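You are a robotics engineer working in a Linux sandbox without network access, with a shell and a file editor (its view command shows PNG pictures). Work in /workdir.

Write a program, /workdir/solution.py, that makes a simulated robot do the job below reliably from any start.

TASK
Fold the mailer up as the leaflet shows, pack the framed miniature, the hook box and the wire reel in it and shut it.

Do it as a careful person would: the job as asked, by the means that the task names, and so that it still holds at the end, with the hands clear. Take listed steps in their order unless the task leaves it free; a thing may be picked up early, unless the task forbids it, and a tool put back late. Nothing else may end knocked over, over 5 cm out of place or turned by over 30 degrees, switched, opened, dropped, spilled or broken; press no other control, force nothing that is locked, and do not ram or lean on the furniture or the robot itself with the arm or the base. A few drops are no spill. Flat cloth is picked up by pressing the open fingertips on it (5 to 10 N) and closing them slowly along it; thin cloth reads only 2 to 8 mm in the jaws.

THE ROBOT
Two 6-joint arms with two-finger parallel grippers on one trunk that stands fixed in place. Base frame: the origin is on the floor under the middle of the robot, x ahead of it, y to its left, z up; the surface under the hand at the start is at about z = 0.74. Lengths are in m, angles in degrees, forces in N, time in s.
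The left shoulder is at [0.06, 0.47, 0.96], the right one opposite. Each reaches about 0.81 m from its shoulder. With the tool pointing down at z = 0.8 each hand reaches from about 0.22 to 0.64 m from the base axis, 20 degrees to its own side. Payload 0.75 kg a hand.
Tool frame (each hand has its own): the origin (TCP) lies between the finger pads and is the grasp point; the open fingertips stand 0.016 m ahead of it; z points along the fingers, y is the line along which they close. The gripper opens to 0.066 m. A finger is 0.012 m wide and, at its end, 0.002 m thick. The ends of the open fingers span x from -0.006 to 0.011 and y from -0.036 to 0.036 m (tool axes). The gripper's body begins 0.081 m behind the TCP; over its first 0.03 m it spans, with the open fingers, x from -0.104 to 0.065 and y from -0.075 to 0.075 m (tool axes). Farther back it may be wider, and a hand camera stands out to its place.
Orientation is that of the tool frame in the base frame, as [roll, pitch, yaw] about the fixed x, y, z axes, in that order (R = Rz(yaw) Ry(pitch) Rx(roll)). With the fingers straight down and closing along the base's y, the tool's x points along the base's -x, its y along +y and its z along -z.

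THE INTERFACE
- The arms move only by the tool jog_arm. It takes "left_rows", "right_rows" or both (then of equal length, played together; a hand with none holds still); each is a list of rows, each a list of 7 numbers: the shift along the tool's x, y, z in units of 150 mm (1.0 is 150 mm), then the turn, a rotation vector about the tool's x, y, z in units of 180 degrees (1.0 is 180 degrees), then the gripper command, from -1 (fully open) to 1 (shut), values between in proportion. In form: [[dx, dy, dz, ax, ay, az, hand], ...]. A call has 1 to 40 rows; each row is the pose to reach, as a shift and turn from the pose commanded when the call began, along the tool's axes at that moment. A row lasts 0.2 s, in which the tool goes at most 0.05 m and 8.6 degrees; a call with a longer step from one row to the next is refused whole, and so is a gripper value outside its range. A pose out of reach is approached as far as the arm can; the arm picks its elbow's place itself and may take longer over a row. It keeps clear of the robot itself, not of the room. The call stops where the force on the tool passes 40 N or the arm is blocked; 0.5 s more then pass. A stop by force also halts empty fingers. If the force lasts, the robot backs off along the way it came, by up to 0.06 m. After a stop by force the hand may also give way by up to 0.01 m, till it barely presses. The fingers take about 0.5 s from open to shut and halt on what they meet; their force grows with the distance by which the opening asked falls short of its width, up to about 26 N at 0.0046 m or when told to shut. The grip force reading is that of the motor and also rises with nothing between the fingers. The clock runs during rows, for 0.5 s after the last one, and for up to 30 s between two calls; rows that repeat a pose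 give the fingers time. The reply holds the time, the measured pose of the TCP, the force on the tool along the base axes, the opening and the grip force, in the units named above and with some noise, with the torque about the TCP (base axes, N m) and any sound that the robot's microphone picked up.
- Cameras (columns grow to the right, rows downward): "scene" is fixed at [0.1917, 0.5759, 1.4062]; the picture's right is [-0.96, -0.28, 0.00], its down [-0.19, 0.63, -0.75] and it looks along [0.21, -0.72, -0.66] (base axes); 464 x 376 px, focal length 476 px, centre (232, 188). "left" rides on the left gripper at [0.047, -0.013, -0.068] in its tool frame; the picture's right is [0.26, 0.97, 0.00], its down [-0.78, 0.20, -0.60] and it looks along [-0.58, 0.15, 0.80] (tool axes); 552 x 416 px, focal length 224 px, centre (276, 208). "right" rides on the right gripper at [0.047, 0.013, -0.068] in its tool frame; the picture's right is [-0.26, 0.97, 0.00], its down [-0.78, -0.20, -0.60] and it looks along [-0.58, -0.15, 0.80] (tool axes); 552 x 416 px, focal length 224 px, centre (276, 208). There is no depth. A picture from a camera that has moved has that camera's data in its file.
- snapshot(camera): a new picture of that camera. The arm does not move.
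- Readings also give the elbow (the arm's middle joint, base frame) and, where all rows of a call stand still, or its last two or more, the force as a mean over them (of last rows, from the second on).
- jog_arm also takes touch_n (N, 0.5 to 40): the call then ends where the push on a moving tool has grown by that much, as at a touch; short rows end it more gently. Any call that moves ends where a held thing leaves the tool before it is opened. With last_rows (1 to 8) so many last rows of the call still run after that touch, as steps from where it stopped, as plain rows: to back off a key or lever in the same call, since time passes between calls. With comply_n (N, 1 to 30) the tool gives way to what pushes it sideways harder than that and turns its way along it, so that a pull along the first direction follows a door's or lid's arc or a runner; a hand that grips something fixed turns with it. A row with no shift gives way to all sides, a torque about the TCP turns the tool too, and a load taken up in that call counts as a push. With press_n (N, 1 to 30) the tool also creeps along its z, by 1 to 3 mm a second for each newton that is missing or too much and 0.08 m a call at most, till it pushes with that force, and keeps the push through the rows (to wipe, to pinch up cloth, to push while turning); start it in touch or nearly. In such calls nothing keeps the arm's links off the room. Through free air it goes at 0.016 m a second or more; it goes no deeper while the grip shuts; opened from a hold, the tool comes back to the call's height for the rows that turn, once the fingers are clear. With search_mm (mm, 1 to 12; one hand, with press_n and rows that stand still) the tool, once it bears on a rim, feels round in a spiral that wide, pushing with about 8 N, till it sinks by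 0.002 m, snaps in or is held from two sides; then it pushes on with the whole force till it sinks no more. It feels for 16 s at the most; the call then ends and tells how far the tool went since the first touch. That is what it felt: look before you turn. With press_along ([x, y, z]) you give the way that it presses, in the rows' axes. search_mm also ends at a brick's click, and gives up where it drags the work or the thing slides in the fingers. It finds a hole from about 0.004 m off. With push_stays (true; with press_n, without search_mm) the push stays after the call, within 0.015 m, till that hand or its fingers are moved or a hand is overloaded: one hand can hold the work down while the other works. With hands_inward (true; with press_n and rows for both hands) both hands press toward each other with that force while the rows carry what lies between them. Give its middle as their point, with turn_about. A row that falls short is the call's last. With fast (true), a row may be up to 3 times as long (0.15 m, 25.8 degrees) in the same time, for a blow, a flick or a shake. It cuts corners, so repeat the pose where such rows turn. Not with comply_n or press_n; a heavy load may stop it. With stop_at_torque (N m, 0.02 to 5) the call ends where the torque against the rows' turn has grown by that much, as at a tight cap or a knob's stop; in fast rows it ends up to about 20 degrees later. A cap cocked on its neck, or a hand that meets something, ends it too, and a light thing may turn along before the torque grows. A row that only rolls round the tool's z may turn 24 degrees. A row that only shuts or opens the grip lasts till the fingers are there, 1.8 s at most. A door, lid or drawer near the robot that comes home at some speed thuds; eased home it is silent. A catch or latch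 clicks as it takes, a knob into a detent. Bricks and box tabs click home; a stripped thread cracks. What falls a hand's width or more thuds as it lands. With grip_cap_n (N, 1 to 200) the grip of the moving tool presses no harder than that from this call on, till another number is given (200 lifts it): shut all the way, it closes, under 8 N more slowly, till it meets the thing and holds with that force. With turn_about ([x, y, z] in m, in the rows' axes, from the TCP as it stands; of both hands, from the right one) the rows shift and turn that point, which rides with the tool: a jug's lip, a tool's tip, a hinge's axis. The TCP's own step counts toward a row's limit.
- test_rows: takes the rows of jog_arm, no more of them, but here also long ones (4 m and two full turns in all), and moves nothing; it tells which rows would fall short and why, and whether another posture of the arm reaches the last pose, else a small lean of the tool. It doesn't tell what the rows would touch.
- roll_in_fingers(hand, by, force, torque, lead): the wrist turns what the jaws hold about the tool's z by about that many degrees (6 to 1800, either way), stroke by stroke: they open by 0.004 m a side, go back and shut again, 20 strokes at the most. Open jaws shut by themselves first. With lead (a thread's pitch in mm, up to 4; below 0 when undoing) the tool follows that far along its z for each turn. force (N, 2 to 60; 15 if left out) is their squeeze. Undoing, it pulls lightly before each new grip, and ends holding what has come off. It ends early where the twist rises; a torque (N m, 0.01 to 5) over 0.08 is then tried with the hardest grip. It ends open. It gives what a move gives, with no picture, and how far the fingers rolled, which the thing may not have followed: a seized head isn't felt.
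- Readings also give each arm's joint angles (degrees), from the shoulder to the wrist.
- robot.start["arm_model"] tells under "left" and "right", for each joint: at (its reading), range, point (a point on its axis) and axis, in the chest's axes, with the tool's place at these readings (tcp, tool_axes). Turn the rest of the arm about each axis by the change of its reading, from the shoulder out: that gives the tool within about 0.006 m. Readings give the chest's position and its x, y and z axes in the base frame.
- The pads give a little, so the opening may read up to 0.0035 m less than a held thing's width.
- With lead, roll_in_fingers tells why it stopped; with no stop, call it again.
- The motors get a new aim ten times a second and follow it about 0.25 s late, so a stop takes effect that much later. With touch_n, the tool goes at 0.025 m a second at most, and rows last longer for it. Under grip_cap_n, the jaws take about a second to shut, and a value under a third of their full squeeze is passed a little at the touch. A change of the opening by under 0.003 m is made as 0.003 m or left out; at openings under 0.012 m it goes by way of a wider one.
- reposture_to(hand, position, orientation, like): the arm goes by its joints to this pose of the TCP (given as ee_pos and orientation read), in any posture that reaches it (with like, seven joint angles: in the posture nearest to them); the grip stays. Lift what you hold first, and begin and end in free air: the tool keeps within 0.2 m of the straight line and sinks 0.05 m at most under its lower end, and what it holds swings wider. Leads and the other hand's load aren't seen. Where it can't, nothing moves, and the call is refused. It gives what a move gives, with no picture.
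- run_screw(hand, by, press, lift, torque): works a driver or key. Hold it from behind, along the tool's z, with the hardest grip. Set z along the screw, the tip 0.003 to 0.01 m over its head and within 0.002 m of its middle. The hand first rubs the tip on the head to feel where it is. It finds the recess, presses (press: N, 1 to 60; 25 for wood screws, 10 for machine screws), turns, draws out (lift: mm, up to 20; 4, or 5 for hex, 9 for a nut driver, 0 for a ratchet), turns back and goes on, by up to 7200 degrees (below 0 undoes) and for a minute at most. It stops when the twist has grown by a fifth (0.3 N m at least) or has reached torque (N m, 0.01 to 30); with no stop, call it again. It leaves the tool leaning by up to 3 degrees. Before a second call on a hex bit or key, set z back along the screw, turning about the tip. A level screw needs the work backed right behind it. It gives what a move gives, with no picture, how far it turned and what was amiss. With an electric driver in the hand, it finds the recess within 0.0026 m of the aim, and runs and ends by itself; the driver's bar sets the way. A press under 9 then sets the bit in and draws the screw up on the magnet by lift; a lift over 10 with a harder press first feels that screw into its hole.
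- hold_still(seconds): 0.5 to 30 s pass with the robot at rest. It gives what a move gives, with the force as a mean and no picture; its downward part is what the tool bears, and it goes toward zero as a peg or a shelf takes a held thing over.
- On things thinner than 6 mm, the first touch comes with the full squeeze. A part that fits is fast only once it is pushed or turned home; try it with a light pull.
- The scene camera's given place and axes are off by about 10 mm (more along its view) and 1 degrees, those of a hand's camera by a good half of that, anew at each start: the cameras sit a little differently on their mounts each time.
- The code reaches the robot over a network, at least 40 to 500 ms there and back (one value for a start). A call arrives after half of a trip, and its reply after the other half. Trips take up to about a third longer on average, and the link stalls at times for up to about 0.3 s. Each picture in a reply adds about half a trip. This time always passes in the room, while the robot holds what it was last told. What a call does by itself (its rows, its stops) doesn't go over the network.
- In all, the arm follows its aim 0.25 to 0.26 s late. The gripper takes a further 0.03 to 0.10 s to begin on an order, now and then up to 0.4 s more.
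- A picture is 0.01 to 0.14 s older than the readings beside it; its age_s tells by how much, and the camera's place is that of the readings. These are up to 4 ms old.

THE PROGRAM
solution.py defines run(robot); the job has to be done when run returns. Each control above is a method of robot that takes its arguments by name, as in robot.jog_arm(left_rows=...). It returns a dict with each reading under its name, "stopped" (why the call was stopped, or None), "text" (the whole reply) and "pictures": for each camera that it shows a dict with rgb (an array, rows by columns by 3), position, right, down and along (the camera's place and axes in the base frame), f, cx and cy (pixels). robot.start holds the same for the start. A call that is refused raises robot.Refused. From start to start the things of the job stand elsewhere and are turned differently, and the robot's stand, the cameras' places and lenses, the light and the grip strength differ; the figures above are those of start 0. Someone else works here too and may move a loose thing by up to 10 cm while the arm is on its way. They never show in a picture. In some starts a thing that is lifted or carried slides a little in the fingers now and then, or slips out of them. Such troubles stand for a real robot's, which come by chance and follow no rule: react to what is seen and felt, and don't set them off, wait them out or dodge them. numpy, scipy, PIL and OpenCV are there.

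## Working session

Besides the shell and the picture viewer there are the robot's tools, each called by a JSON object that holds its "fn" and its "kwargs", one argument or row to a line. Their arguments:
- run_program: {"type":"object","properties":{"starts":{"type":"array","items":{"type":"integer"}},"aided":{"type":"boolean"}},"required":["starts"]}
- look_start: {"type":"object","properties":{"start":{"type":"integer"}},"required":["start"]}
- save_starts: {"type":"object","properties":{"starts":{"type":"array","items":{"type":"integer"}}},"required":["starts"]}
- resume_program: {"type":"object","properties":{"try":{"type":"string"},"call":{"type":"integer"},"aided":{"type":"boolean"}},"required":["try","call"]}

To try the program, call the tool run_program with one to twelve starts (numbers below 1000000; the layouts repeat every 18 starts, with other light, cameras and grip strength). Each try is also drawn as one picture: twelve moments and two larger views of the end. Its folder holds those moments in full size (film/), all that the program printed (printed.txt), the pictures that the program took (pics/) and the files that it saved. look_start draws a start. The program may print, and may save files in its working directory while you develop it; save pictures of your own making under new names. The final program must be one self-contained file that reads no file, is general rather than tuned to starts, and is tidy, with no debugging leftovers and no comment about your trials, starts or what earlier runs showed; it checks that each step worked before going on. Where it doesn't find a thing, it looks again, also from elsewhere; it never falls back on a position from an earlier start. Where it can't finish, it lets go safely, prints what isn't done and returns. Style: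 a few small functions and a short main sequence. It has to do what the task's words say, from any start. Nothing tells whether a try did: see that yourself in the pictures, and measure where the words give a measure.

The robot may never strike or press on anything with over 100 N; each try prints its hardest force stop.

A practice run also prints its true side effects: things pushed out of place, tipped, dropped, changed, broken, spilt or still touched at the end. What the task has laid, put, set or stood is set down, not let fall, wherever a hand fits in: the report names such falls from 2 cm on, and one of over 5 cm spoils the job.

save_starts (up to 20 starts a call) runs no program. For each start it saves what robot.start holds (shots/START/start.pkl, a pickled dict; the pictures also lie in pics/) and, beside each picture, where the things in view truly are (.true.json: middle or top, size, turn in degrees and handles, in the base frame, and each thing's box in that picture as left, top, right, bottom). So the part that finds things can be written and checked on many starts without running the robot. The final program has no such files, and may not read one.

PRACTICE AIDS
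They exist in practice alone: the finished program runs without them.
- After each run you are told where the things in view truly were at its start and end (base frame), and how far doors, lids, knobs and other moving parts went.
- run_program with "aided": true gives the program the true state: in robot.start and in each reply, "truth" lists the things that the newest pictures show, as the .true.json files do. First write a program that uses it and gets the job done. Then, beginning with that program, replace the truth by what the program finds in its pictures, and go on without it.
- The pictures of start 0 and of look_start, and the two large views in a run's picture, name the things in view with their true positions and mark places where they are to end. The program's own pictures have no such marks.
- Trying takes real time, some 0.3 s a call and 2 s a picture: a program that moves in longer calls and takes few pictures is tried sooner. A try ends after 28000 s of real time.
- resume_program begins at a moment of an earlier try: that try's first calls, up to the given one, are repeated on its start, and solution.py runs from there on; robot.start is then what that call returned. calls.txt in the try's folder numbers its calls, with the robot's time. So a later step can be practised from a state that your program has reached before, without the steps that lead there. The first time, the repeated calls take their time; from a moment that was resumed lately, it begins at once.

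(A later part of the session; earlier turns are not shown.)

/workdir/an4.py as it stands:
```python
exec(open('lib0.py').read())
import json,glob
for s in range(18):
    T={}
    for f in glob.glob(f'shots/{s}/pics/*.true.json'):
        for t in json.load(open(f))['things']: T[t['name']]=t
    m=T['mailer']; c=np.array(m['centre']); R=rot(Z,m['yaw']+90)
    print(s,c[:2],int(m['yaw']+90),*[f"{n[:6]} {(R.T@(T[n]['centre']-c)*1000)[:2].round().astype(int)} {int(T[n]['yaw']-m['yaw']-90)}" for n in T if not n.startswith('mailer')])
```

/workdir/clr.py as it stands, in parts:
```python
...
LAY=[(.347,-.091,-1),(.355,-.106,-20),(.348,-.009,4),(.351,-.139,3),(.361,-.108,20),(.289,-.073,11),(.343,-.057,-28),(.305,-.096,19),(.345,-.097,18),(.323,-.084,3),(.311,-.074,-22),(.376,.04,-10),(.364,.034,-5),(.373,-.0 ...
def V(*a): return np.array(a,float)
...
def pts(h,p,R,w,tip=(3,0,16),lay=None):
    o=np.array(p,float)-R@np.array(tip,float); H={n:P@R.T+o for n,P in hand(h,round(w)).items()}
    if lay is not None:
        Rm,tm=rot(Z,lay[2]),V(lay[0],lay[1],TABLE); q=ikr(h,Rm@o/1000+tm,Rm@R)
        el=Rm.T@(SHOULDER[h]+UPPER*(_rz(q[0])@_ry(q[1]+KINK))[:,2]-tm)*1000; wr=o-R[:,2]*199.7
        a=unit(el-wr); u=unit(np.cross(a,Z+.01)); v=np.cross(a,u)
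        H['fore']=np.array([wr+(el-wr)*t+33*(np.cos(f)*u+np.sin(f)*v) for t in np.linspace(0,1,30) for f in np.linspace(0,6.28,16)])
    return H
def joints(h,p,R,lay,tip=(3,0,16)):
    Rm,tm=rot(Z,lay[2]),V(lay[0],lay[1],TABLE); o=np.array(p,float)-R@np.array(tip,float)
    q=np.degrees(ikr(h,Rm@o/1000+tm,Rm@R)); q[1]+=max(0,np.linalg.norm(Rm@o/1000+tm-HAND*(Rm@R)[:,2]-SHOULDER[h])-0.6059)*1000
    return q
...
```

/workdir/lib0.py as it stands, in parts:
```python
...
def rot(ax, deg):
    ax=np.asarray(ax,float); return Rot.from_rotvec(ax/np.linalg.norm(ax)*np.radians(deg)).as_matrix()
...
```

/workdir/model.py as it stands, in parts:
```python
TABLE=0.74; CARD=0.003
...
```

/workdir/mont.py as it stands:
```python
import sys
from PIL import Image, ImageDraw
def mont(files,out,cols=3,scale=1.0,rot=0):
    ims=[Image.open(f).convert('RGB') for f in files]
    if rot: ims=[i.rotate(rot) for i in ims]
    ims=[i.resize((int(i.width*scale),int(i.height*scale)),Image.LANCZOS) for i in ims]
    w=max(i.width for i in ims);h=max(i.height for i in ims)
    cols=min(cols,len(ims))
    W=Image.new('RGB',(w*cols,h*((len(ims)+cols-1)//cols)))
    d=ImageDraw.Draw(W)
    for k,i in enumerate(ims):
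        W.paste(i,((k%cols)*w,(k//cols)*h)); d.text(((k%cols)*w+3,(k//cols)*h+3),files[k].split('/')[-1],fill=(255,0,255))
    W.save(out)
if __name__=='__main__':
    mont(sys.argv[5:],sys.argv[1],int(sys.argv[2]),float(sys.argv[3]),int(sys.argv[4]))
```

```bash
cd /workdir; cat clr.py chk.py; cat vis.py tips.py; cat calib3.py; cat cal.py | cut -c1-260
```

```text
"""offline clearance checks; mailer frame, mm"""
import numpy as np, cv2
for f in ('lib0.py','kin.py','model.py'): exec(open(f).read())
exec(open('lib1.py').read().split('class Exp')[0])
from scipy.spatial import cKDTree
from functools import lru_cache
LAY=[(.347,-.091,-1),(.355,-.106,-20),(.348,-.009,4),(.351,-.139,3),(.361,-.108,20),(.289,-.073,11),(.343,-.057,-28),(.305,-.096,19),(.345,-.097,18),(.323,-.084,3),(.311,-.074,-22),(.376,.04,-10),(.364,.034,-5),(.373,-.07,-22),(.412,-.097,-39),(.335,-.147,3),(.339,-.097,10),(.344,-.122,1)]
def V(*a): return np.array(a,float)
def pol(r,a): return r*np.cos(np.radians(a)),r*np.sin(np.radians(a))
def loft(secs,st=4.):
    P=[]
    for (d0,*a),(d1,*b) in zip(secs,secs[1:]):
        for t in np.linspace(0,1,int(np.ceil((d1-d0)/st))+1):
            x0,x1,y0,y1=np.array(a)*(1-t)+np.array(b)*t; d=d0+(d1-d0)*t
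            xs=np.linspace(x0,x1,int(abs(x1-x0)/st)+2); ys=np.linspace(y0,y1,int(abs(y1-y0)/st)+2)
            for i,x in enumerate(xs):
                for j,y in enumerate(ys):
                    if t in (0,1) or i in (0,len(xs)-1) or j in (0,len(ys)-1): P.append((x,y,16-d))
    return np.array(P)
@lru_cache(None)
def hand(h,w):
    H={}; w=w/2
    for n,s in (('f+',1),('f-',-1)):
        P=loft([(0,-2,8,w,w+2),(30,-15,19,w+1,w+19),(58,-28,29,w+4,w+29),(65,-23,23,w+4,w+29),(85,-23,23,w+6,w+30)],3.)*[1,s,1]
        H['tip'+n[1]]=P[P[:,2]>6]; H[n]=P[P[:,2]<=6]
    c=-13 if h=='left' else 13
    H['rail']=loft([(85,-25,25,-76,76),(109,-25,25,-76,76)]); H['cam']=loft([(82,40,68,c-11,c+11),(105,25,68,c-11,c+11)])
    H['motor']=loft([(109,-43,20,-22,22),(150,-43,20,-24,24),(235,-40,35,-38,38)],6.); H['brk']=loft([(112,-104,-43,-22,22),(152,-104,-43,-22,22)],5.)
    return H
def pts(h,p,R,w,tip=(3,0,16),lay=None):
    o=np.array(p,float)-R@np.array(tip,float); H={n:P@R.T+o for n,P in hand(h,round(w)).items()}
    if lay is not None:
        Rm,tm=rot(Z,lay[2]),V(lay[0],lay[1],TABLE); q=ikr(h,Rm@o/1000+tm,Rm@R)
        el=Rm.T@(SHOULDER[h]+UPPER*(_rz(q[0])@_ry(q[1]+KINK))[:,2]-tm)*1000; wr=o-R[:,2]*199.7
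        a=unit(el-wr); u=unit(np.cross(a,Z+.01)); v=np.cross(a,u)
        H['fore']=np.array([wr+(el-wr)*t+33*(np.cos(f)*u+np.sin(f)*v) for t in np.linspace(0,1,30) for f in np.linspace(0,6.28,16)])
    return H
def joints(h,p,R,lay,tip=(3,0,16)):
    Rm,tm=rot(Z,lay[2]),V(lay[0],lay[1],TABLE); o=np.array(p,float)-R@np.array(tip,float)
    q=np.degrees(ikr(h,Rm@o/1000+tm,Rm@R)); q[1]+=max(0,np.linalg.norm(Rm@o/1000+tm-HAND*(Rm@R)[:,2]-SHOULDER[h])-0.6059)*1000
    return q
def jmargin(q): return min(70-q[1],(q[2]-2)/2 if q[1]<70 else 99,126-q[4],q[4]-5,175-abs(q[5]),175-abs(q[3]))
def pdist(P,name,F):
    R,t=F[name]; L=(P-[0,0,1.5]-t*1000)@R; Q=PANELS[name][3][:,:2]*1000; E=np.roll(Q,-1,0)-Q
    D=L[:,None,:2]-Q; s=np.clip((D*E).sum(2)/(E*E).sum(1),0,1); de=np.linalg.norm(D-s[...,None]*E,axis=2).min(1)
    ins=((E[:,0]*D[...,1]-E[:,1]*D[...,0])>=-8*np.linalg.norm(E,axis=1)*(name[:4]=='wing')*0).all(1)
    return np.hypot(np.where(ins,0,de),np.maximum(abs(L[:,2])-1.5,0))
def clear(H,ang,skip=(),other=None,notip=False):
    F=frames(ang); out=[]
    for n,P in H.items():
        if notip and n[:3]=='tip': continue
        if n[:3]!='tip': out.append((P[:,2].min(),n,'table'))
        for m in PANELS:
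            if m in skip or (n[:3],m) in skip: continue
            out.append((pdist(P,m,F).min(),n,m))
        if other is not None:
            for k,Q in other.items(): out.append((cKDTree(Q).query(P[::2],distance_upper_bound=80)[0].min(),n,'other '+k))
    return sorted(out)
def show(o,k=3): return '; '.join(f'{a}-{b} {d:.0f}' for d,a,b in o[:k])
def draw(Hs,ang,fn='v/a.png',sc=1.1,views=((0,1),(1,2),(0,2))):
    F=frames(ang); T=[]
    for a,b in views:
        im=np.full((480,420,3),255,'u1'); f=lambda P:np.int32(np.c_[210+P[:,a]*sc*(-1 if a==1 else 1),(240 if b==1 else 440)-P[:,b]*sc])
        for H,c in zip(Hs,((200,120,0),(0,0,220),(0,150,0),(150,0,150))):
            for P in H.values(): cv2.polylines(im,[cv2.convexHull(f(P))],True,c,1,cv2.LINE_AA)
        for n,(R,t) in F.items(): cv2.polylines(im,[f((PANELS[n][3]@R.T+t)*1000+[0,0,1.5])],True,(0,0,0),1,cv2.LINE_AA)
        T.append(im)
    cv2.imwrite(fn,np.hstack(T))
def shifted(l,x=0.36):
    d=max(0,x-l[0])/np.cos(np.radians(l[2])); return (l[0]+d*np.cos(np.radians(l[2])),l[1]+d*np.sin(np.radians(l[2])),l[2])
LAY2=[shifted(l) for l in LAY]
def orient(az,el,spin):
    R=aim(dirn(az,el),Y); return R@rot(Z,spin)
def thin(H,k=4): return {n:P[::k] for n,P in H.items()}
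def best(h,f,x0,lo,hi,angs,w=0,other=None,lays=None,skip=('base',),n=400,seed=0,tip=(3,0,16)):
    """f(x)->(p,R); maximises the least of clearance and joint margin"""
    rs=np.random.RandomState(seed); lo,hi=V(*lo),V(*hi); lays=lays or LAY2
    def score(x):
        p,R=f(x); H=thin(pts(h,p,R,w,tip)); o=sorted(sum([[c for c in clear(H,a,skip=skip,notip=True,other=other) if not(c[1][0]=='f' and c[2]=='table')] for a in angs],[]))
        jm=[jmargin(joints(h,p,R,l,tip)) for l in lays]; return min(o[0][0],min(jm)*3+6),o,jm
    x=V(*x0); s=score(x)
    for i in range(n):
        y=np.clip(x+rs.randn(len(x))*(hi-lo)*0.2*(1-i/n)**1.5*(rs.rand(len(x))<.6),lo,hi); t=score(y)
        if t[0]>s[0]: x,s=y,t
    print(x.round().astype(int),round(s[0],1),show(s[1]),'| joints',np.round(s[2]).astype(int).tolist()); return x
from clr import *
import sys,pickle,glob
run=sorted(glob.glob('runs/'+sys.argv[1]+'*'))[-1]; lim=float(sys.argv[2]) if len(sys.argv)>2 else 6
T=pickle.load(open(run+'/trace.pkl','rb')); prev=T[0]; seen={}
for e in T:
    tag,t,ang,w,P=e; Rm,tm=rot(Z,w[2]),V(w[0],w[1],TABLE); n=max(map(len,P.values())); best={}
    for i in sorted({*range(n-1,-1,-max(1,n//3))}):
        f=(i+1)/n; a={k:ang[k]*f+prev[2].get(k,ang[k])*(1-f) for k in ang}; H={}
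        for h in P:
            p,R,wd=P[h][min(i,len(P[h])-1)]; H[h]=pts(h,Rm.T@(p-tm)*1000,Rm.T@R,max(wd,0),tip=(0,0,0),lay=w)
        for h in P:
            o=clear(H[h],a,notip=True,other=H['right'] if h=='left' else None)
            for k,Q in H[h].items():
                B=Q@Rm.T+tm*1000; o.append((np.hypot(np.maximum(B[:,0]-160,0),np.maximum(B[:,2]-833,0)).min()-10,k,'platform'))
            for d,k,m in o:
                if d<lim and not (k[0]=='f' and k!='fore' and m in('table','base')) and d<best.get((h,k,m),(99,))[0]: best[h,k,m]=(d,f)
    new=[f'{h[0].upper()}:{k}-{m} {d:.0f}'+('' if f==1 else '~') for (h,k,m),(d,f) in best.items() if abs(seen.get((h,k,m),99)-d)>2]
    seen={k:v[0] for k,v in best.items()}
    if new: print(f'{t:.0f}',tag,'; '.join(new))
    prev=e
def _edge_points():
    out={}
    for n,(_,_,_,q) in PANELS.items():
        pts,tan=[],[]
        for a,b in zip(q,np.roll(q,-1,0)):
            L=np.linalg.norm(b-a); k=max(1,int(round(L/0.005)))
            for i in range(k): pts.append(a+(b-a)*(i+.5)/k); tan.append((b-a)/L)
        out[n]=np.array(pts),np.array(tan)
    return out
EDGES=_edge_points()
def cast(F,eye,d):
    """depth (in units of d) and panel number of the first panel that each ray meets"""
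    best=np.full(len(d),np.inf); who=np.full(len(d),-1)
    for k,(n,(R,t)) in enumerate(F.items()):
        o=R.T@(eye-t); dl=d@R; q=PANELS[n][3]
        s=-o[2]/np.where(abs(dl[:,2])<1e-9,1e-9,dl[:,2]); h=o[:2]+s[:,None]*dl[:,:2]
        e=np.roll(q,-1,0)-q; nrm=np.c_[e[:,1],-e[:,0]]
        hit=(s>0)&(s<best)&np.all(h@nrm.T<=np.sum(q[:,:2]*nrm,1),1)
        best[hit]=s[hit]; who[hit]=k
    return best,who
def project(pic,Rc,c,P):
    q=(P-c)@Rc; z=np.maximum(q[:,2:],1e-3)
    return q[:,:2]/z*pic['f']+[pic['cx']-.5,pic['cy']-.5]
def rays(pic,Rc,uv):
    return np.c_[(uv-[pic['cx']-.5,pic['cy']-.5])/pic['f'],np.ones(len(uv))]@Rc.T
def outline(pic,Rc,c,ang):
    """visible outline points against the background: panel, local point, pixel, outward normal"""
    F=frames(ang); names,loc,P,T,N,O=[],[],[],[],[],[]
    for k,(n,(R,t)) in enumerate(F.items()):
        p,tan=EDGES[n]; names+=[k]*len(p); loc.append(p); P.append(p@R.T+t); T.append(tan@R.T); N.append(np.tile(R[:,2],(len(p),1)))
    names=np.array(names); loc,P,T,N=map(np.vstack,(loc,P,T,N))
    uv=project(pic,Rc,c,P); tn=project(pic,Rc,c,P+T*1e-3)-uv; tn/=np.linalg.norm(tn,axis=1,keepdims=True)+1e-12
    nrm=np.c_[tn[:,1],-tn[:,0]]
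    nrm*=np.sign(np.sum(nrm*(project(pic,Rc,c,P+np.cross(T,N)*1e-3)-uv),1))[:,None]
    side=np.sign(np.sum(nrm*(project(pic,Rc,c,P+N*1e-3)-uv),1))*CARD/2
    loc=loc.copy(); loc[:,2]=side; P=P+N*side[:,None]; uv=project(pic,Rc,c,P)
    h,w=pic['rgb'].shape[:2]
    ok=((P-c)@Rc[:,2]>0.03)&(uv[:,0]>3)&(uv[:,0]<w-4)&(uv[:,1]>3)&(uv[:,1]<h-4)
    for off in (1.5,4): ok&=cast(F,c,rays(pic,Rc,uv+off*nrm))[1]<0
    return names[ok],loc[ok],P[ok],uv[ok],nrm[ok]
def find_edges(pic,uv,nrm,reach):
    """offset along each normal to the nearest step from card to table, and whether there is one"""
    s=np.arange(-reach-3,reach+3.01,0.5); tan=np.c_[-nrm[:,1],nrm[:,0]]
    img=pic['rgb'].astype('f4'); prof=0
    for a in (-1,0,1):
        q=(uv+a*tan)[:,None]+s[None,:,None]*nrm[:,None]
        prof=prof+cv2.remap(img,q[...,0].astype('f4'),q[...,1].astype('f4'),cv2.INTER_LINEAR,borderMode=cv2.BORDER_REPLICATE)/3
    k=prof[...,0]-prof[...,1]; hue=k/(prof[...,0]+prof[...,1]+10)
    g=(k[:,3:-9]+k[:,4:-8]+k[:,5:-7]-k[:,7:-5]-k[:,8:-4]-k[:,9:-3])/3
    good=(hue[:,:-12]-hue[:,12:]>0.08)&(prof[:,:-12,0]>1.15*prof[:,12:,0])&(prof[:,12:,1]>0.93*prof[:,12:,0])&(prof[:,12:,1]>0.25*prof[:,:-12,1])
    peak=np.zeros_like(good); peak[:,1:-1]=(g[:,1:-1]>=g[:,:-2])&(g[:,1:-1]>g[:,2:])
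    sc=np.where(good&peak&(g>5),g/(1+(s[6:-6]/reach)**2),0); i=np.clip(sc.argmax(1),1,g.shape[1]-2); r=np.arange(len(uv))
    a,b,cc=g[r,i-1],g[r,i],g[r,i+1]
    return s[6:-6][i]+0.25*(a-cc)/np.minimum(a-2*b+cc,-1e-6),sc.max(1)>0
def tip_corners(img):
    """the four corners of the open fingertips in a hand camera's picture (left finger first, upper corner first)"""
    g=cv2.GaussianBlur(img.astype('f4').mean(2),(0,0),0.7)
    dark=(g<0.5*(np.percentile(g[100:300],10)+np.percentile(g[100:300],60))).astype('u1')
    lab=cv2.connectedComponents(cv2.morphologyEx(dark,cv2.MORPH_OPEN,np.ones((3,3))))[1]
    out=[]
    for s in (1,-1):
        cols=slice(0,120) if s>0 else slice(-120,None)
        k=np.bincount(lab[200:380,cols].ravel())[1:].argmax()+1
        c=max(cv2.findContours((lab==k).astype('u1'),cv2.RETR_EXTERNAL,cv2.CHAIN_APPROX_NONE)[0],key=len)[:,0].astype(float)
        if s<0: c=c[::-1]
        i=np.argmax(s*c[:,0]*0.6-c[:,1]*0.8); c=np.roll(c,70-i,0)[:140]
        a,b=c[70],c[20]; d=c[20:70]-a; j=20+np.argmax(abs(d[:,0]*(b-a)[1]-d[:,1]*(b-a)[0]))
        lines=[]
        for seg in (c[75:115],c[j+3:67],c[max(0,j-40):j-3]):
            t=unit(seg[-1]-seg[0]); n=np.array([-t[1],t[0]]); w=np.arange(-4,4.1,0.25)
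            q=(seg[:,None]+w[None,:,None]*n).astype('f4'); pr=cv2.remap(g,q[...,0],q[...,1],cv2.INTER_LINEAR)
            dd=abs(np.diff(pr,axis=1)); dd=np.maximum(dd-0.3*dd.max(1,keepdims=True),0)
            p=seg+((dd@(w[1:]-0.125))/dd.sum(1))[:,None]*n
            vx,vy,x0,y0=cv2.fitLine(p.astype('f4'),cv2.DIST_HUBER,0,.01,.01).ravel(); lines.append(np.cross([x0,y0,1],[x0+vx,y0+vy,1]))
        for l in (lines[0],lines[2]): p=np.cross(l,lines[1]); out.append(p[:2]/p[2])
    return np.array(out)
def unit(v): v=np.array(v,float); return v/np.linalg.norm(v)
exec(open('/workdir/calib0.py').read().split("if __name__")[0]); exec(open('/workdir/tips.py').read())
import json
from PIL import Image
TIPS=np.array([[8,-33,16],[-2.2,-33,16],[8,33,16],[-2.2,33,16]])/1000
def loadpic(f):
    p={k:np.array(v) if isinstance(v,list) else v for k,v in json.load(open(f[:-4]+'.json')).items()}; p['rgb']=np.array(Image.open(f).convert('RGB')); return p
def campose(h,x,o):
    q,tau,Rtc,ptc=o
    dq=x[:6].copy(); dq[1:]+=x[13:18]*tau[1:]
    p,R=fk(h,q+dq)
    return R@Rot.from_rotvec(x[9:12]).as_matrix()@Rtc,p+R@(ptc+x[6:9])
def obs(h,pic,Rtc,ptc):
    Rt=Rot.from_matrix(np.c_[pic['right'],pic['down'],pic['along']]).as_matrix()@Rtc.T; q=ikr(h,pic['position']-Rt@ptc,Rt); return (q,loads(h,q),Rtc,ptc)
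if __name__=='__main__':
  res=pickle.load(open('cal.pkl','rb')); s_='CAL={\n'
  for run in sys.argv[1:]:
    out,AM,Rm,tm=pickle.load(open(f'runs/{run}/fit.pkl','rb'))
    for h in ('left','right'):
        D=[o for o in out if o[0]==h]; x,Rtc,ptc,pic=res[run,h,1]; x=np.r_[x[:18],0,0,0]
        C=tip_corners(np.mean([o[1]['rgb'] for o in D],0))
        O=[obs(h,d[1],Rtc,ptc) for d in D]
        for reach in (5,3,3):
            E=[]
            for d,o in zip(D,O):
                Rc,c=campose(h,x,o)
                nm,loc,P,uv,nrm=outline(d[1],Rm.T@Rc,Rm.T@(c-tm),{}); dd,ok=find_edges(d[1],uv,nrm,reach)
                E.append((P[ok]@Rm.T+tm,(uv+dd[:,None]*nrm)[ok],nrm[ok]))
            def f(x):
                r=[np.sum((project(d[1],*campose(h,x,o),P+x[18:21])-tg)*nr,1)+x[12] for d,o,(P,tg,nr) in zip(D,O,E)]
                t=(project(pic,Rot.from_rotvec(x[9:12]).as_matrix()@Rtc,ptc+x[6:9],TIPS)-C).ravel()
                return np.concatenate(r+[x[13:18]*100,x[18:]*3000,np.tile(t,20)])
            s=least_squares(f,x,loss='soft_l1',f_scale=1,x_scale=0.01,max_nfev=8); x=s.x
        print(run,h,'rms %.2f'%np.sqrt(np.mean(s.fun**2)),'off',np.degrees(x[:6]).round(1),'cam',(x[6:9]*1e3).round(1),np.degrees(x[9:12]).round(1),x[12].round(2),np.degrees(x[13:18]).round(2),x[18:]*1000,s.fun[-8:].round(1))
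        res[run,h,3]=(x,Rtc,ptc,pic); s_+=f'({int(run.split("start")[1])},{h!r}):{np.round(x,5).tolist()},\n'
  pickle.dump(res,open('cal.pkl','wb')); open('cal.py','w').write(s_+'}\n')
  for f,dy in (('009',0.002),('016',-.004),('021',-.004)):
    pic=loadpic(f'runs/007_start2/pics/{f}_left.png')
    for m in (1,3):
      x,Rtc,ptc,_=res['004_start2','left',m]; Rc,c=campose('left',x,obs('left',pic,Rtc,ptc)); Rc=Rm.T@Rc; c=Rm.T@(c-tm)
      R2,c2,q,_=fitcam(pic,Rc,c,{},(15,10,6,4,3))
      tipc=(Rot.from_rotvec(x[9:12]).as_matrix()@Rtc).T@(np.array([.003,.033,.016])-ptc-x[6:9])
      print(f,m,q,'pred',(c+Rc@tipc)*1000+[0,0,1.5],'seen',(c2+R2@tipc)*1000+[0,0,1.5])
CAL={
(0,'left'):[0.00153, 0.0168, -0.00063, 0.0184, 0.0405, 0.06234, -0.00332, 0.00394, -0.00011, 0.01002, 0.01002, -0.01121, 0.10401, -0.00015, -0.00499, -0.00798, -0.00251, -0.00082, -0.00097, 0.00012, -0.00109],
(0,'right'):[-0.02249, -0.01405, -0.00563, 0.06421, 0.02051, 0.00747, 0.00219, 0.00151, -0.00435, 0.0039, 0.00519, 0.00728, 0.44819, 0.00099, 0.00032, -0.01041, 0.00141, -0.01076, -0.00011, 0.00242, 0.00277],
(2,'left'):[-0.00439, 0.01264, -0.00196, 0.05192, 0.03952, -0.04649, -0.00564, -0.00125, 0.00306, -0.00016, 0.00272, -0.01685, 0.36678, -0.001, 0.00015, 0.0018, 0.00062, -0.00624, -0.00198, 0.00226, 9e-05],
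(2,'right'):[-0.00513, 0.00326, -0.00617, 0.01281, 0.01788, 0.04172, -0.0078, -0.00279, 0.00331, -0.00303, 0.00183, -0.00669, 0.3267, -0.00044, 0.00026, -0.00601, -0.00737, 0.00041, -0.00013, 0.0002, 0.00143],
}
```

```bash
cd /workdir; cat > feas.py <<'E'
from clr import *
import sys,pickle,glob
def load(run,t0=0,t1=1e9):
    d=sorted(glob.glob('runs/'+run+'*'))[-1]; T=pickle.load(open(d+'/trace.pkl','rb')); S=pickle.load(open(d+'/states.pkl','rb')); out=[]; stage=''
    for e,s in zip(T,S):
        if not t0<e[1]<=t1: continue
        Rm,tm=s[2],s[3]
        for h,P in e[4].items():
            if len(P)>1:
                for p,R,w in P[::2]+P[-1:]:
                    if (p-tm)[2]<0.11 or e[0] in('swung','swing'): out.append((e[0],h,e[1],Rm.T@(p-tm)*1000,Rm.T@R,w))
    return out
def plat(h,p,R,w,l):
    Rm,tm=rot(Z,l[2]),V(l[0],l[1],TABLE)*1000; B=np.vstack([Q[::5] for Q in pts(h,p,R,max(w,0),tip=(0,0,0),lay=l).values()])@Rm.T+tm
    return np.hypot(np.maximum(B[:,0]-160,0),np.maximum(B[:,2]-833,0)).min()-10
if __name__=='__main__':
    D=load('039',0,434)+load('048',442)
    G=[]
    for d in D:
        if not G or G[-1][0]!=(d[0],d[1]): G.append([(d[0],d[1]),[]])
        G[-1][1].append(d)
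    print(' '*26,*['%4d'%i for i in range(18)])
    for (tag,h),L in G:
        L=L[len(L)//2:] if tag in('hold','lift','side lift','knee','front ear','grip front') and len(L)>6 else L
        Q=np.array([[joints(h,d[3],d[4],l,(0,0,0)) for d in L] for l in LAY])
        sh=70-Q[:,:,1].max(1); j5=Q[:,:,4].min(1); j5h=126-Q[:,:,4].max(1); ro=175-abs(Q[:,:,[3,5]]).max((1,2)); pl=np.array([min(plat(h,*d[3:],l) for d in L[::3]+L[-1:]) for l in LAY])
        for n,v,lim in (('sh',sh,4),('j5',j5,6),('j5h',j5h,3),('roll',ro,4),('plat',pl,5)):
            if v.min()<lim: print('%4d %-12s %s %-5s'%(L[0][2],tag[:12],h[0],n),*['%4d'%x if x<lim else '   .' for x in v])
E
time python3 feas.py | cut -c1-120 | head -90
```

```text
                              0    1    2    3    4    5    6    7    8    9   10   11   12   13   14   15   16   17
  26 lift         l sh       .  -25    .    .    .    .   -7    .    .    .    .    .    .  -19 -120    .    .    .
  37 rest         l sh       .  -21    .    .    .    .   -1    .    .    .    .    .    .  -15 -118    .    .    .
  39 lift         l sh       .   -1    .    .    .    .    2    .    .    .    .    .    .    0 -118    .    .    .
  44 fold         l sh     -32  -80    .  -67  -18    .  -46    .   -1   -3  -32    .    .  -65 -134  -65  -13  -52
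  54 rest         l sh     -27  -77    .  -62  -13    .  -43    .    2    1  -29    .    .  -62 -132  -60   -8  -47
  66 side lift    l sh       .    .    .    .    .    .    .    .    .    .    .    .    .    .  -31    .    .    .
  66 side lift    l plat     .    .    .    .    .    .    .    0    .    .    .    .    .    .    .    .    .    .
  75 rest         l sh       .    .    .    .    .    .    .    .    .    .    .    .    .    .  -43    .    .    .
  75 rest         l plat     .    .    .    .    .    3    .   -8    .    .    .    .    .    .    .    .    .    .
  79 away         l sh       .    .    .    .    .    .    .    .    .    .    .    .    .    .  -43    .    .    .
  79 away         l plat     .    .    .    .    .    4    .   -8    .    .    .    .    .    .    .    .    .    .
  94 hold         l sh       .    .    .    .    .    .    .    .    .    .    .    .    .    .  -21    .    .    .
 142 side lift    r plat     .    .    .    .    .    .    .    .    .    .   -2    .    .    .    .    .    .    .
 151 rest         r j5       .    .    .    .    .    .    .    .    .    .    .    .    .    .    5    .    .    .
 151 rest         r plat     .    .    .    .    .    .   -6    .    .    .   -9    .    .    .    .    .    .    .
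 155 away         r plat     .    .    .    .    .    .   -4    .    .    .   -9    .    .    .    .    .    .    .
 162 pinch        r sh       .    .    .    .    .    .    .    .    .    .    .    .    3    .    .    .    .    .
 168 pinch        l sh       .    .    .    .    .    .    .    .    .    .    .    .    .    .  -22    .    .    .
 179 hold         l roll     .    .    .    .    .    .    .    .    .    .    .    .    .    .   -1    .    .    .
 179 hold         l plat     1    .    1    1    1  -10    .  -10    1    1    1    .    .    .    .    1    1    1
 199 swing        l roll     .    .    .    .    .    .    .    .    .    .    .    .    .    .   -1    .    .    .
 199 swing        l plat    -9    .   -9   -9   -9  -10    .  -10   -9  -10   -9    .   -1    .    .   -9   -9   -9
 206 swing        r sh       .    .    .    .    .    .    .    .    .    .    .    .    2    .    .    .    .    .
 215 away         r sh       .    .    .    .    .    .    .    .    .    .    .    .    1    .    .    .    .    .
 228 hold         l sh       .    2    .    3    .    .    .    .    .    .    .    .    .    .  -55    3    .    .
 235 front        r plat     .    2    .    .    .  -10   -5  -10    .  -10  -10    .    .    .    .   -3    .    3
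 266 away         l sh       .    2    .    3    .    .    .    .    .    .    .    .    .    .  -54    3    .    .
 272 grip front   l plat     .    .    .    .    .  -10    .   -7    .    3    .    .    .    .    .    .    .    .
 276 gripped      l plat     .    .    .    .    .   -4    .   -4    2    0    .    .    .    .    .    .    .    .
 305 away         l plat     .    .    .    .    .  -10    .   -9   -3   -5    .    .    .    .    .    .    0    .
 320 grip front   r plat     .    .    .    .    .    .    .    .    .    .   -6    .    .    .    .    .    .    .
 324 gripped      r plat     .    .    .    .    .    .    .    .    .    .   -1    .    .    .    .    .    .    .
 337 front ear    l sh       .    .    .    .    .    .    .    .    .    .    .    .    .    .   -7    .    .    .
 348 rest         l sh       .    .    .    .    .    .    .    .    .    .    .    .    .    .   -7    .    .    .
 355 away         r plat     .    .    .    .    .    0    0    .    .    .   -6    .    .    .    .    .    .    .
 377 hold         l sh       .    .    .    .    .    .    .    .    .    .    .    .    .    .    1    .    .    .
 377 hold         l plat     .    .    .    .    .  -10    .  -10    .    .    .    .    .    .    .    .    .    .
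 430 away         l sh       .    .    .    .    .    .    .    .    .    .    .    .    .    .    1    .    .    .
 430 away         l plat     .    .    .    .    .  -10    .  -10    .    .    .    .    .    .    .    .    .    .
 442 front        l plat     .    .    .    .    .   -1    .    4    .    .    .    .    .    .    .    .    .    .
 449              l sh       .    .    .    .    .    .    .    .    .    .    .    .    .    .  -43    .    .    .
 449              l j5       .    .    .    .    .    .    .    4    .    .    .    .    .    .    .    .    .    .
 449              l plat     .    .    .    .    .    4    .   -7    .    .    .    .    .    .    .    .    .    .
 456 side up      l sh       .    .    .    .    .    .    .    .    .    .    .    .    .    .  -42    .    .    .
 456 side up      l j5       .    .    .    .    .    .    .    4    .    .    .    .    .    .    .    .    .    .
 456 side up      l plat     .    .    .    .    .    .    .   -6    .    .    .    .    .    .    .    .    .    .
 466 rest         l sh       .    .    .    .    .    .    .    .    .    .    .    .    .    .   -2    .    .    .
 495 roll         l j5       .    .    5    .    .    .    .    .    .    .    .    .    .    .    .    .    .    .
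 495 roll         l plat     .    .    .    .    .    0    .   -4    .    .    .    .    .    .    .    .    .    .
 503 in           l j5       .    .    .    .    .    .    .    .    .    .    .    .    5    .    .    .    .    .
 503 in           l plat     .    .    .    .    .    0    .    0    .    .    .    .    .    .    .    .    .    .
 507 roll         l plat     .    .    .    .    .   -1    .    .    .    .    .    .    .    .    .    .    .    .
 514 slide        l plat     .    .    .    .    .   -2    .    4    .    .    .    .    .    .    .    .    .    .
 516 roll         l plat     .    .    .    .    .   -6    .    0    .    .    .    .    .    .    .    .    .    .
 530 roll         r plat     .    .    .    .    .    .    .    .    .    .    1    .    .    .    .    .    .    .
 540 away         r plat     .    .    .    .    .    .   -4    .    .    .   -5    .    .    .    .    .    .    .
 551 side up      r j5       .    .    .    .    .    .    .    .    .    .    .    .    .    .    4    .    .    .
 551 side up      r plat     .    .    .    .    .    .   -2    .    .    .   -7    .    .    .    .    .    .    .
 590 roll         r j5       .    .    3    .    .    .    .    .    .    .    .    .    .    .    .    .    .    .
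 590 roll         r plat     .    .    .    .    .    .   -1    .    .    .   -4    .    .    .    .    .    .    .
 598 in           r j5       0    .    3    1    .    1    .    5    .    0    .    .    .    .    .    0    4    0
 598 in           r plat     .    .    .    .    .    .   -5    .    .    .   -6    .    .    .    .    .    .    .
 611 roll         r plat     .    .    .    .    .    .    .    .    .    .    2    .    .    .    .    .    .    .
 623 roll         r plat     .    .    .    .    .    .    .    .    .    .    2    .    .    .    .    .    .    .
 635 roll         r plat     .    .    .    .    .    .    .    .    .    .    2    .    .    .    .    .    .    .
 654 roll         l plat     .    .    .    .    .  -10    .   -4    .    .    .    .    .    .    .    .    .    .
real	0m19.536s
user	0m19.070s
sys	0m0.105s
```

```bash
cd /workdir; python3 an4.py; python3 mont.py v/m.png 6 0.46 0 $(for i in $(seq 0 17); do echo shots/$i/pics/000_scene.png; done)
```

```text
0 [ 0.347 -0.091] -1 framed [154 299] 33 hook b [ 211 -218] -147 wire r [ 122 -204] 96
1 [ 0.355 -0.106] -20 framed [116 424] 122 hook b [ 261 -157] 76 wire r [  79 -304] 52
2 [ 0.348 -0.009] 4 framed [197 237] 56 hook b [  42 -346] -48 wire r [ 150 -320] -114
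3 [ 0.351 -0.139] 3 framed [148 356] 67 hook b [ -23 -323] 2 wire r [ -98 -263] 123
4 [ 0.361 -0.108] 20 framed [244 333] 140 hook b [ 118 -324] 29 wire r [ -12 -295] 68
5 [ 0.289 -0.073] 11 framed [188 297] -34 hook b [ 252 -299] -108 wire r [ 110 -232] 106
6 [ 0.343 -0.057] -28 framed [-26 405] 104 hook b [ 309 -215] 197 wire r [332 -78] -71
7 [ 0.305 -0.096] 19 framed [281 379] -119 hook b [ -16 -317] 74 wire r [ 159 -263] 8
8 [ 0.345 -0.097] 18 framed [252 243] -56 hook b [ -85 -339] 14 wire r [ 115 -231] 5
9 [ 0.323 -0.084] 3 framed [103 309] 170 hook b [ 251 -240] 36 wire r [ 166 -222] -114
10 [ 0.311 -0.074] -22 framed [108 366] -80 hook b [ 229 -190] -142 wire r [ 148 -252] -47
11 [0.376 0.04 ] -10 framed [139 266] -80 hook b [ 101 -330] 55 wire r [   9 -368] 0
12 [0.364 0.034] -5 framed [108 261] -127 hook b [ 102 -454] 135 wire r [  58 -304] -73
13 [ 0.373 -0.07 ] -22 framed [ 79 350] 154 hook b [ 121 -201] 116 wire r [  16 -314] -114
14 [ 0.412 -0.097] -39 framed [  0 466] 114 hook b [ 215 -278] 149 wire r [ 305 -129] 106
15 [ 0.335 -0.147] 3 framed [160 231] -124 hook b [  37 -282] 165 wire r [ 144 -226] -75
16 [ 0.339 -0.097] 10 framed [314 306] -16 hook b [ 143 -224] 101 wire r [ 229 -318] -162
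17 [ 0.344 -0.122] 1 framed [108 413] 121 hook b [ 331 -279] -21 wire r [ 298 -180] -64
```

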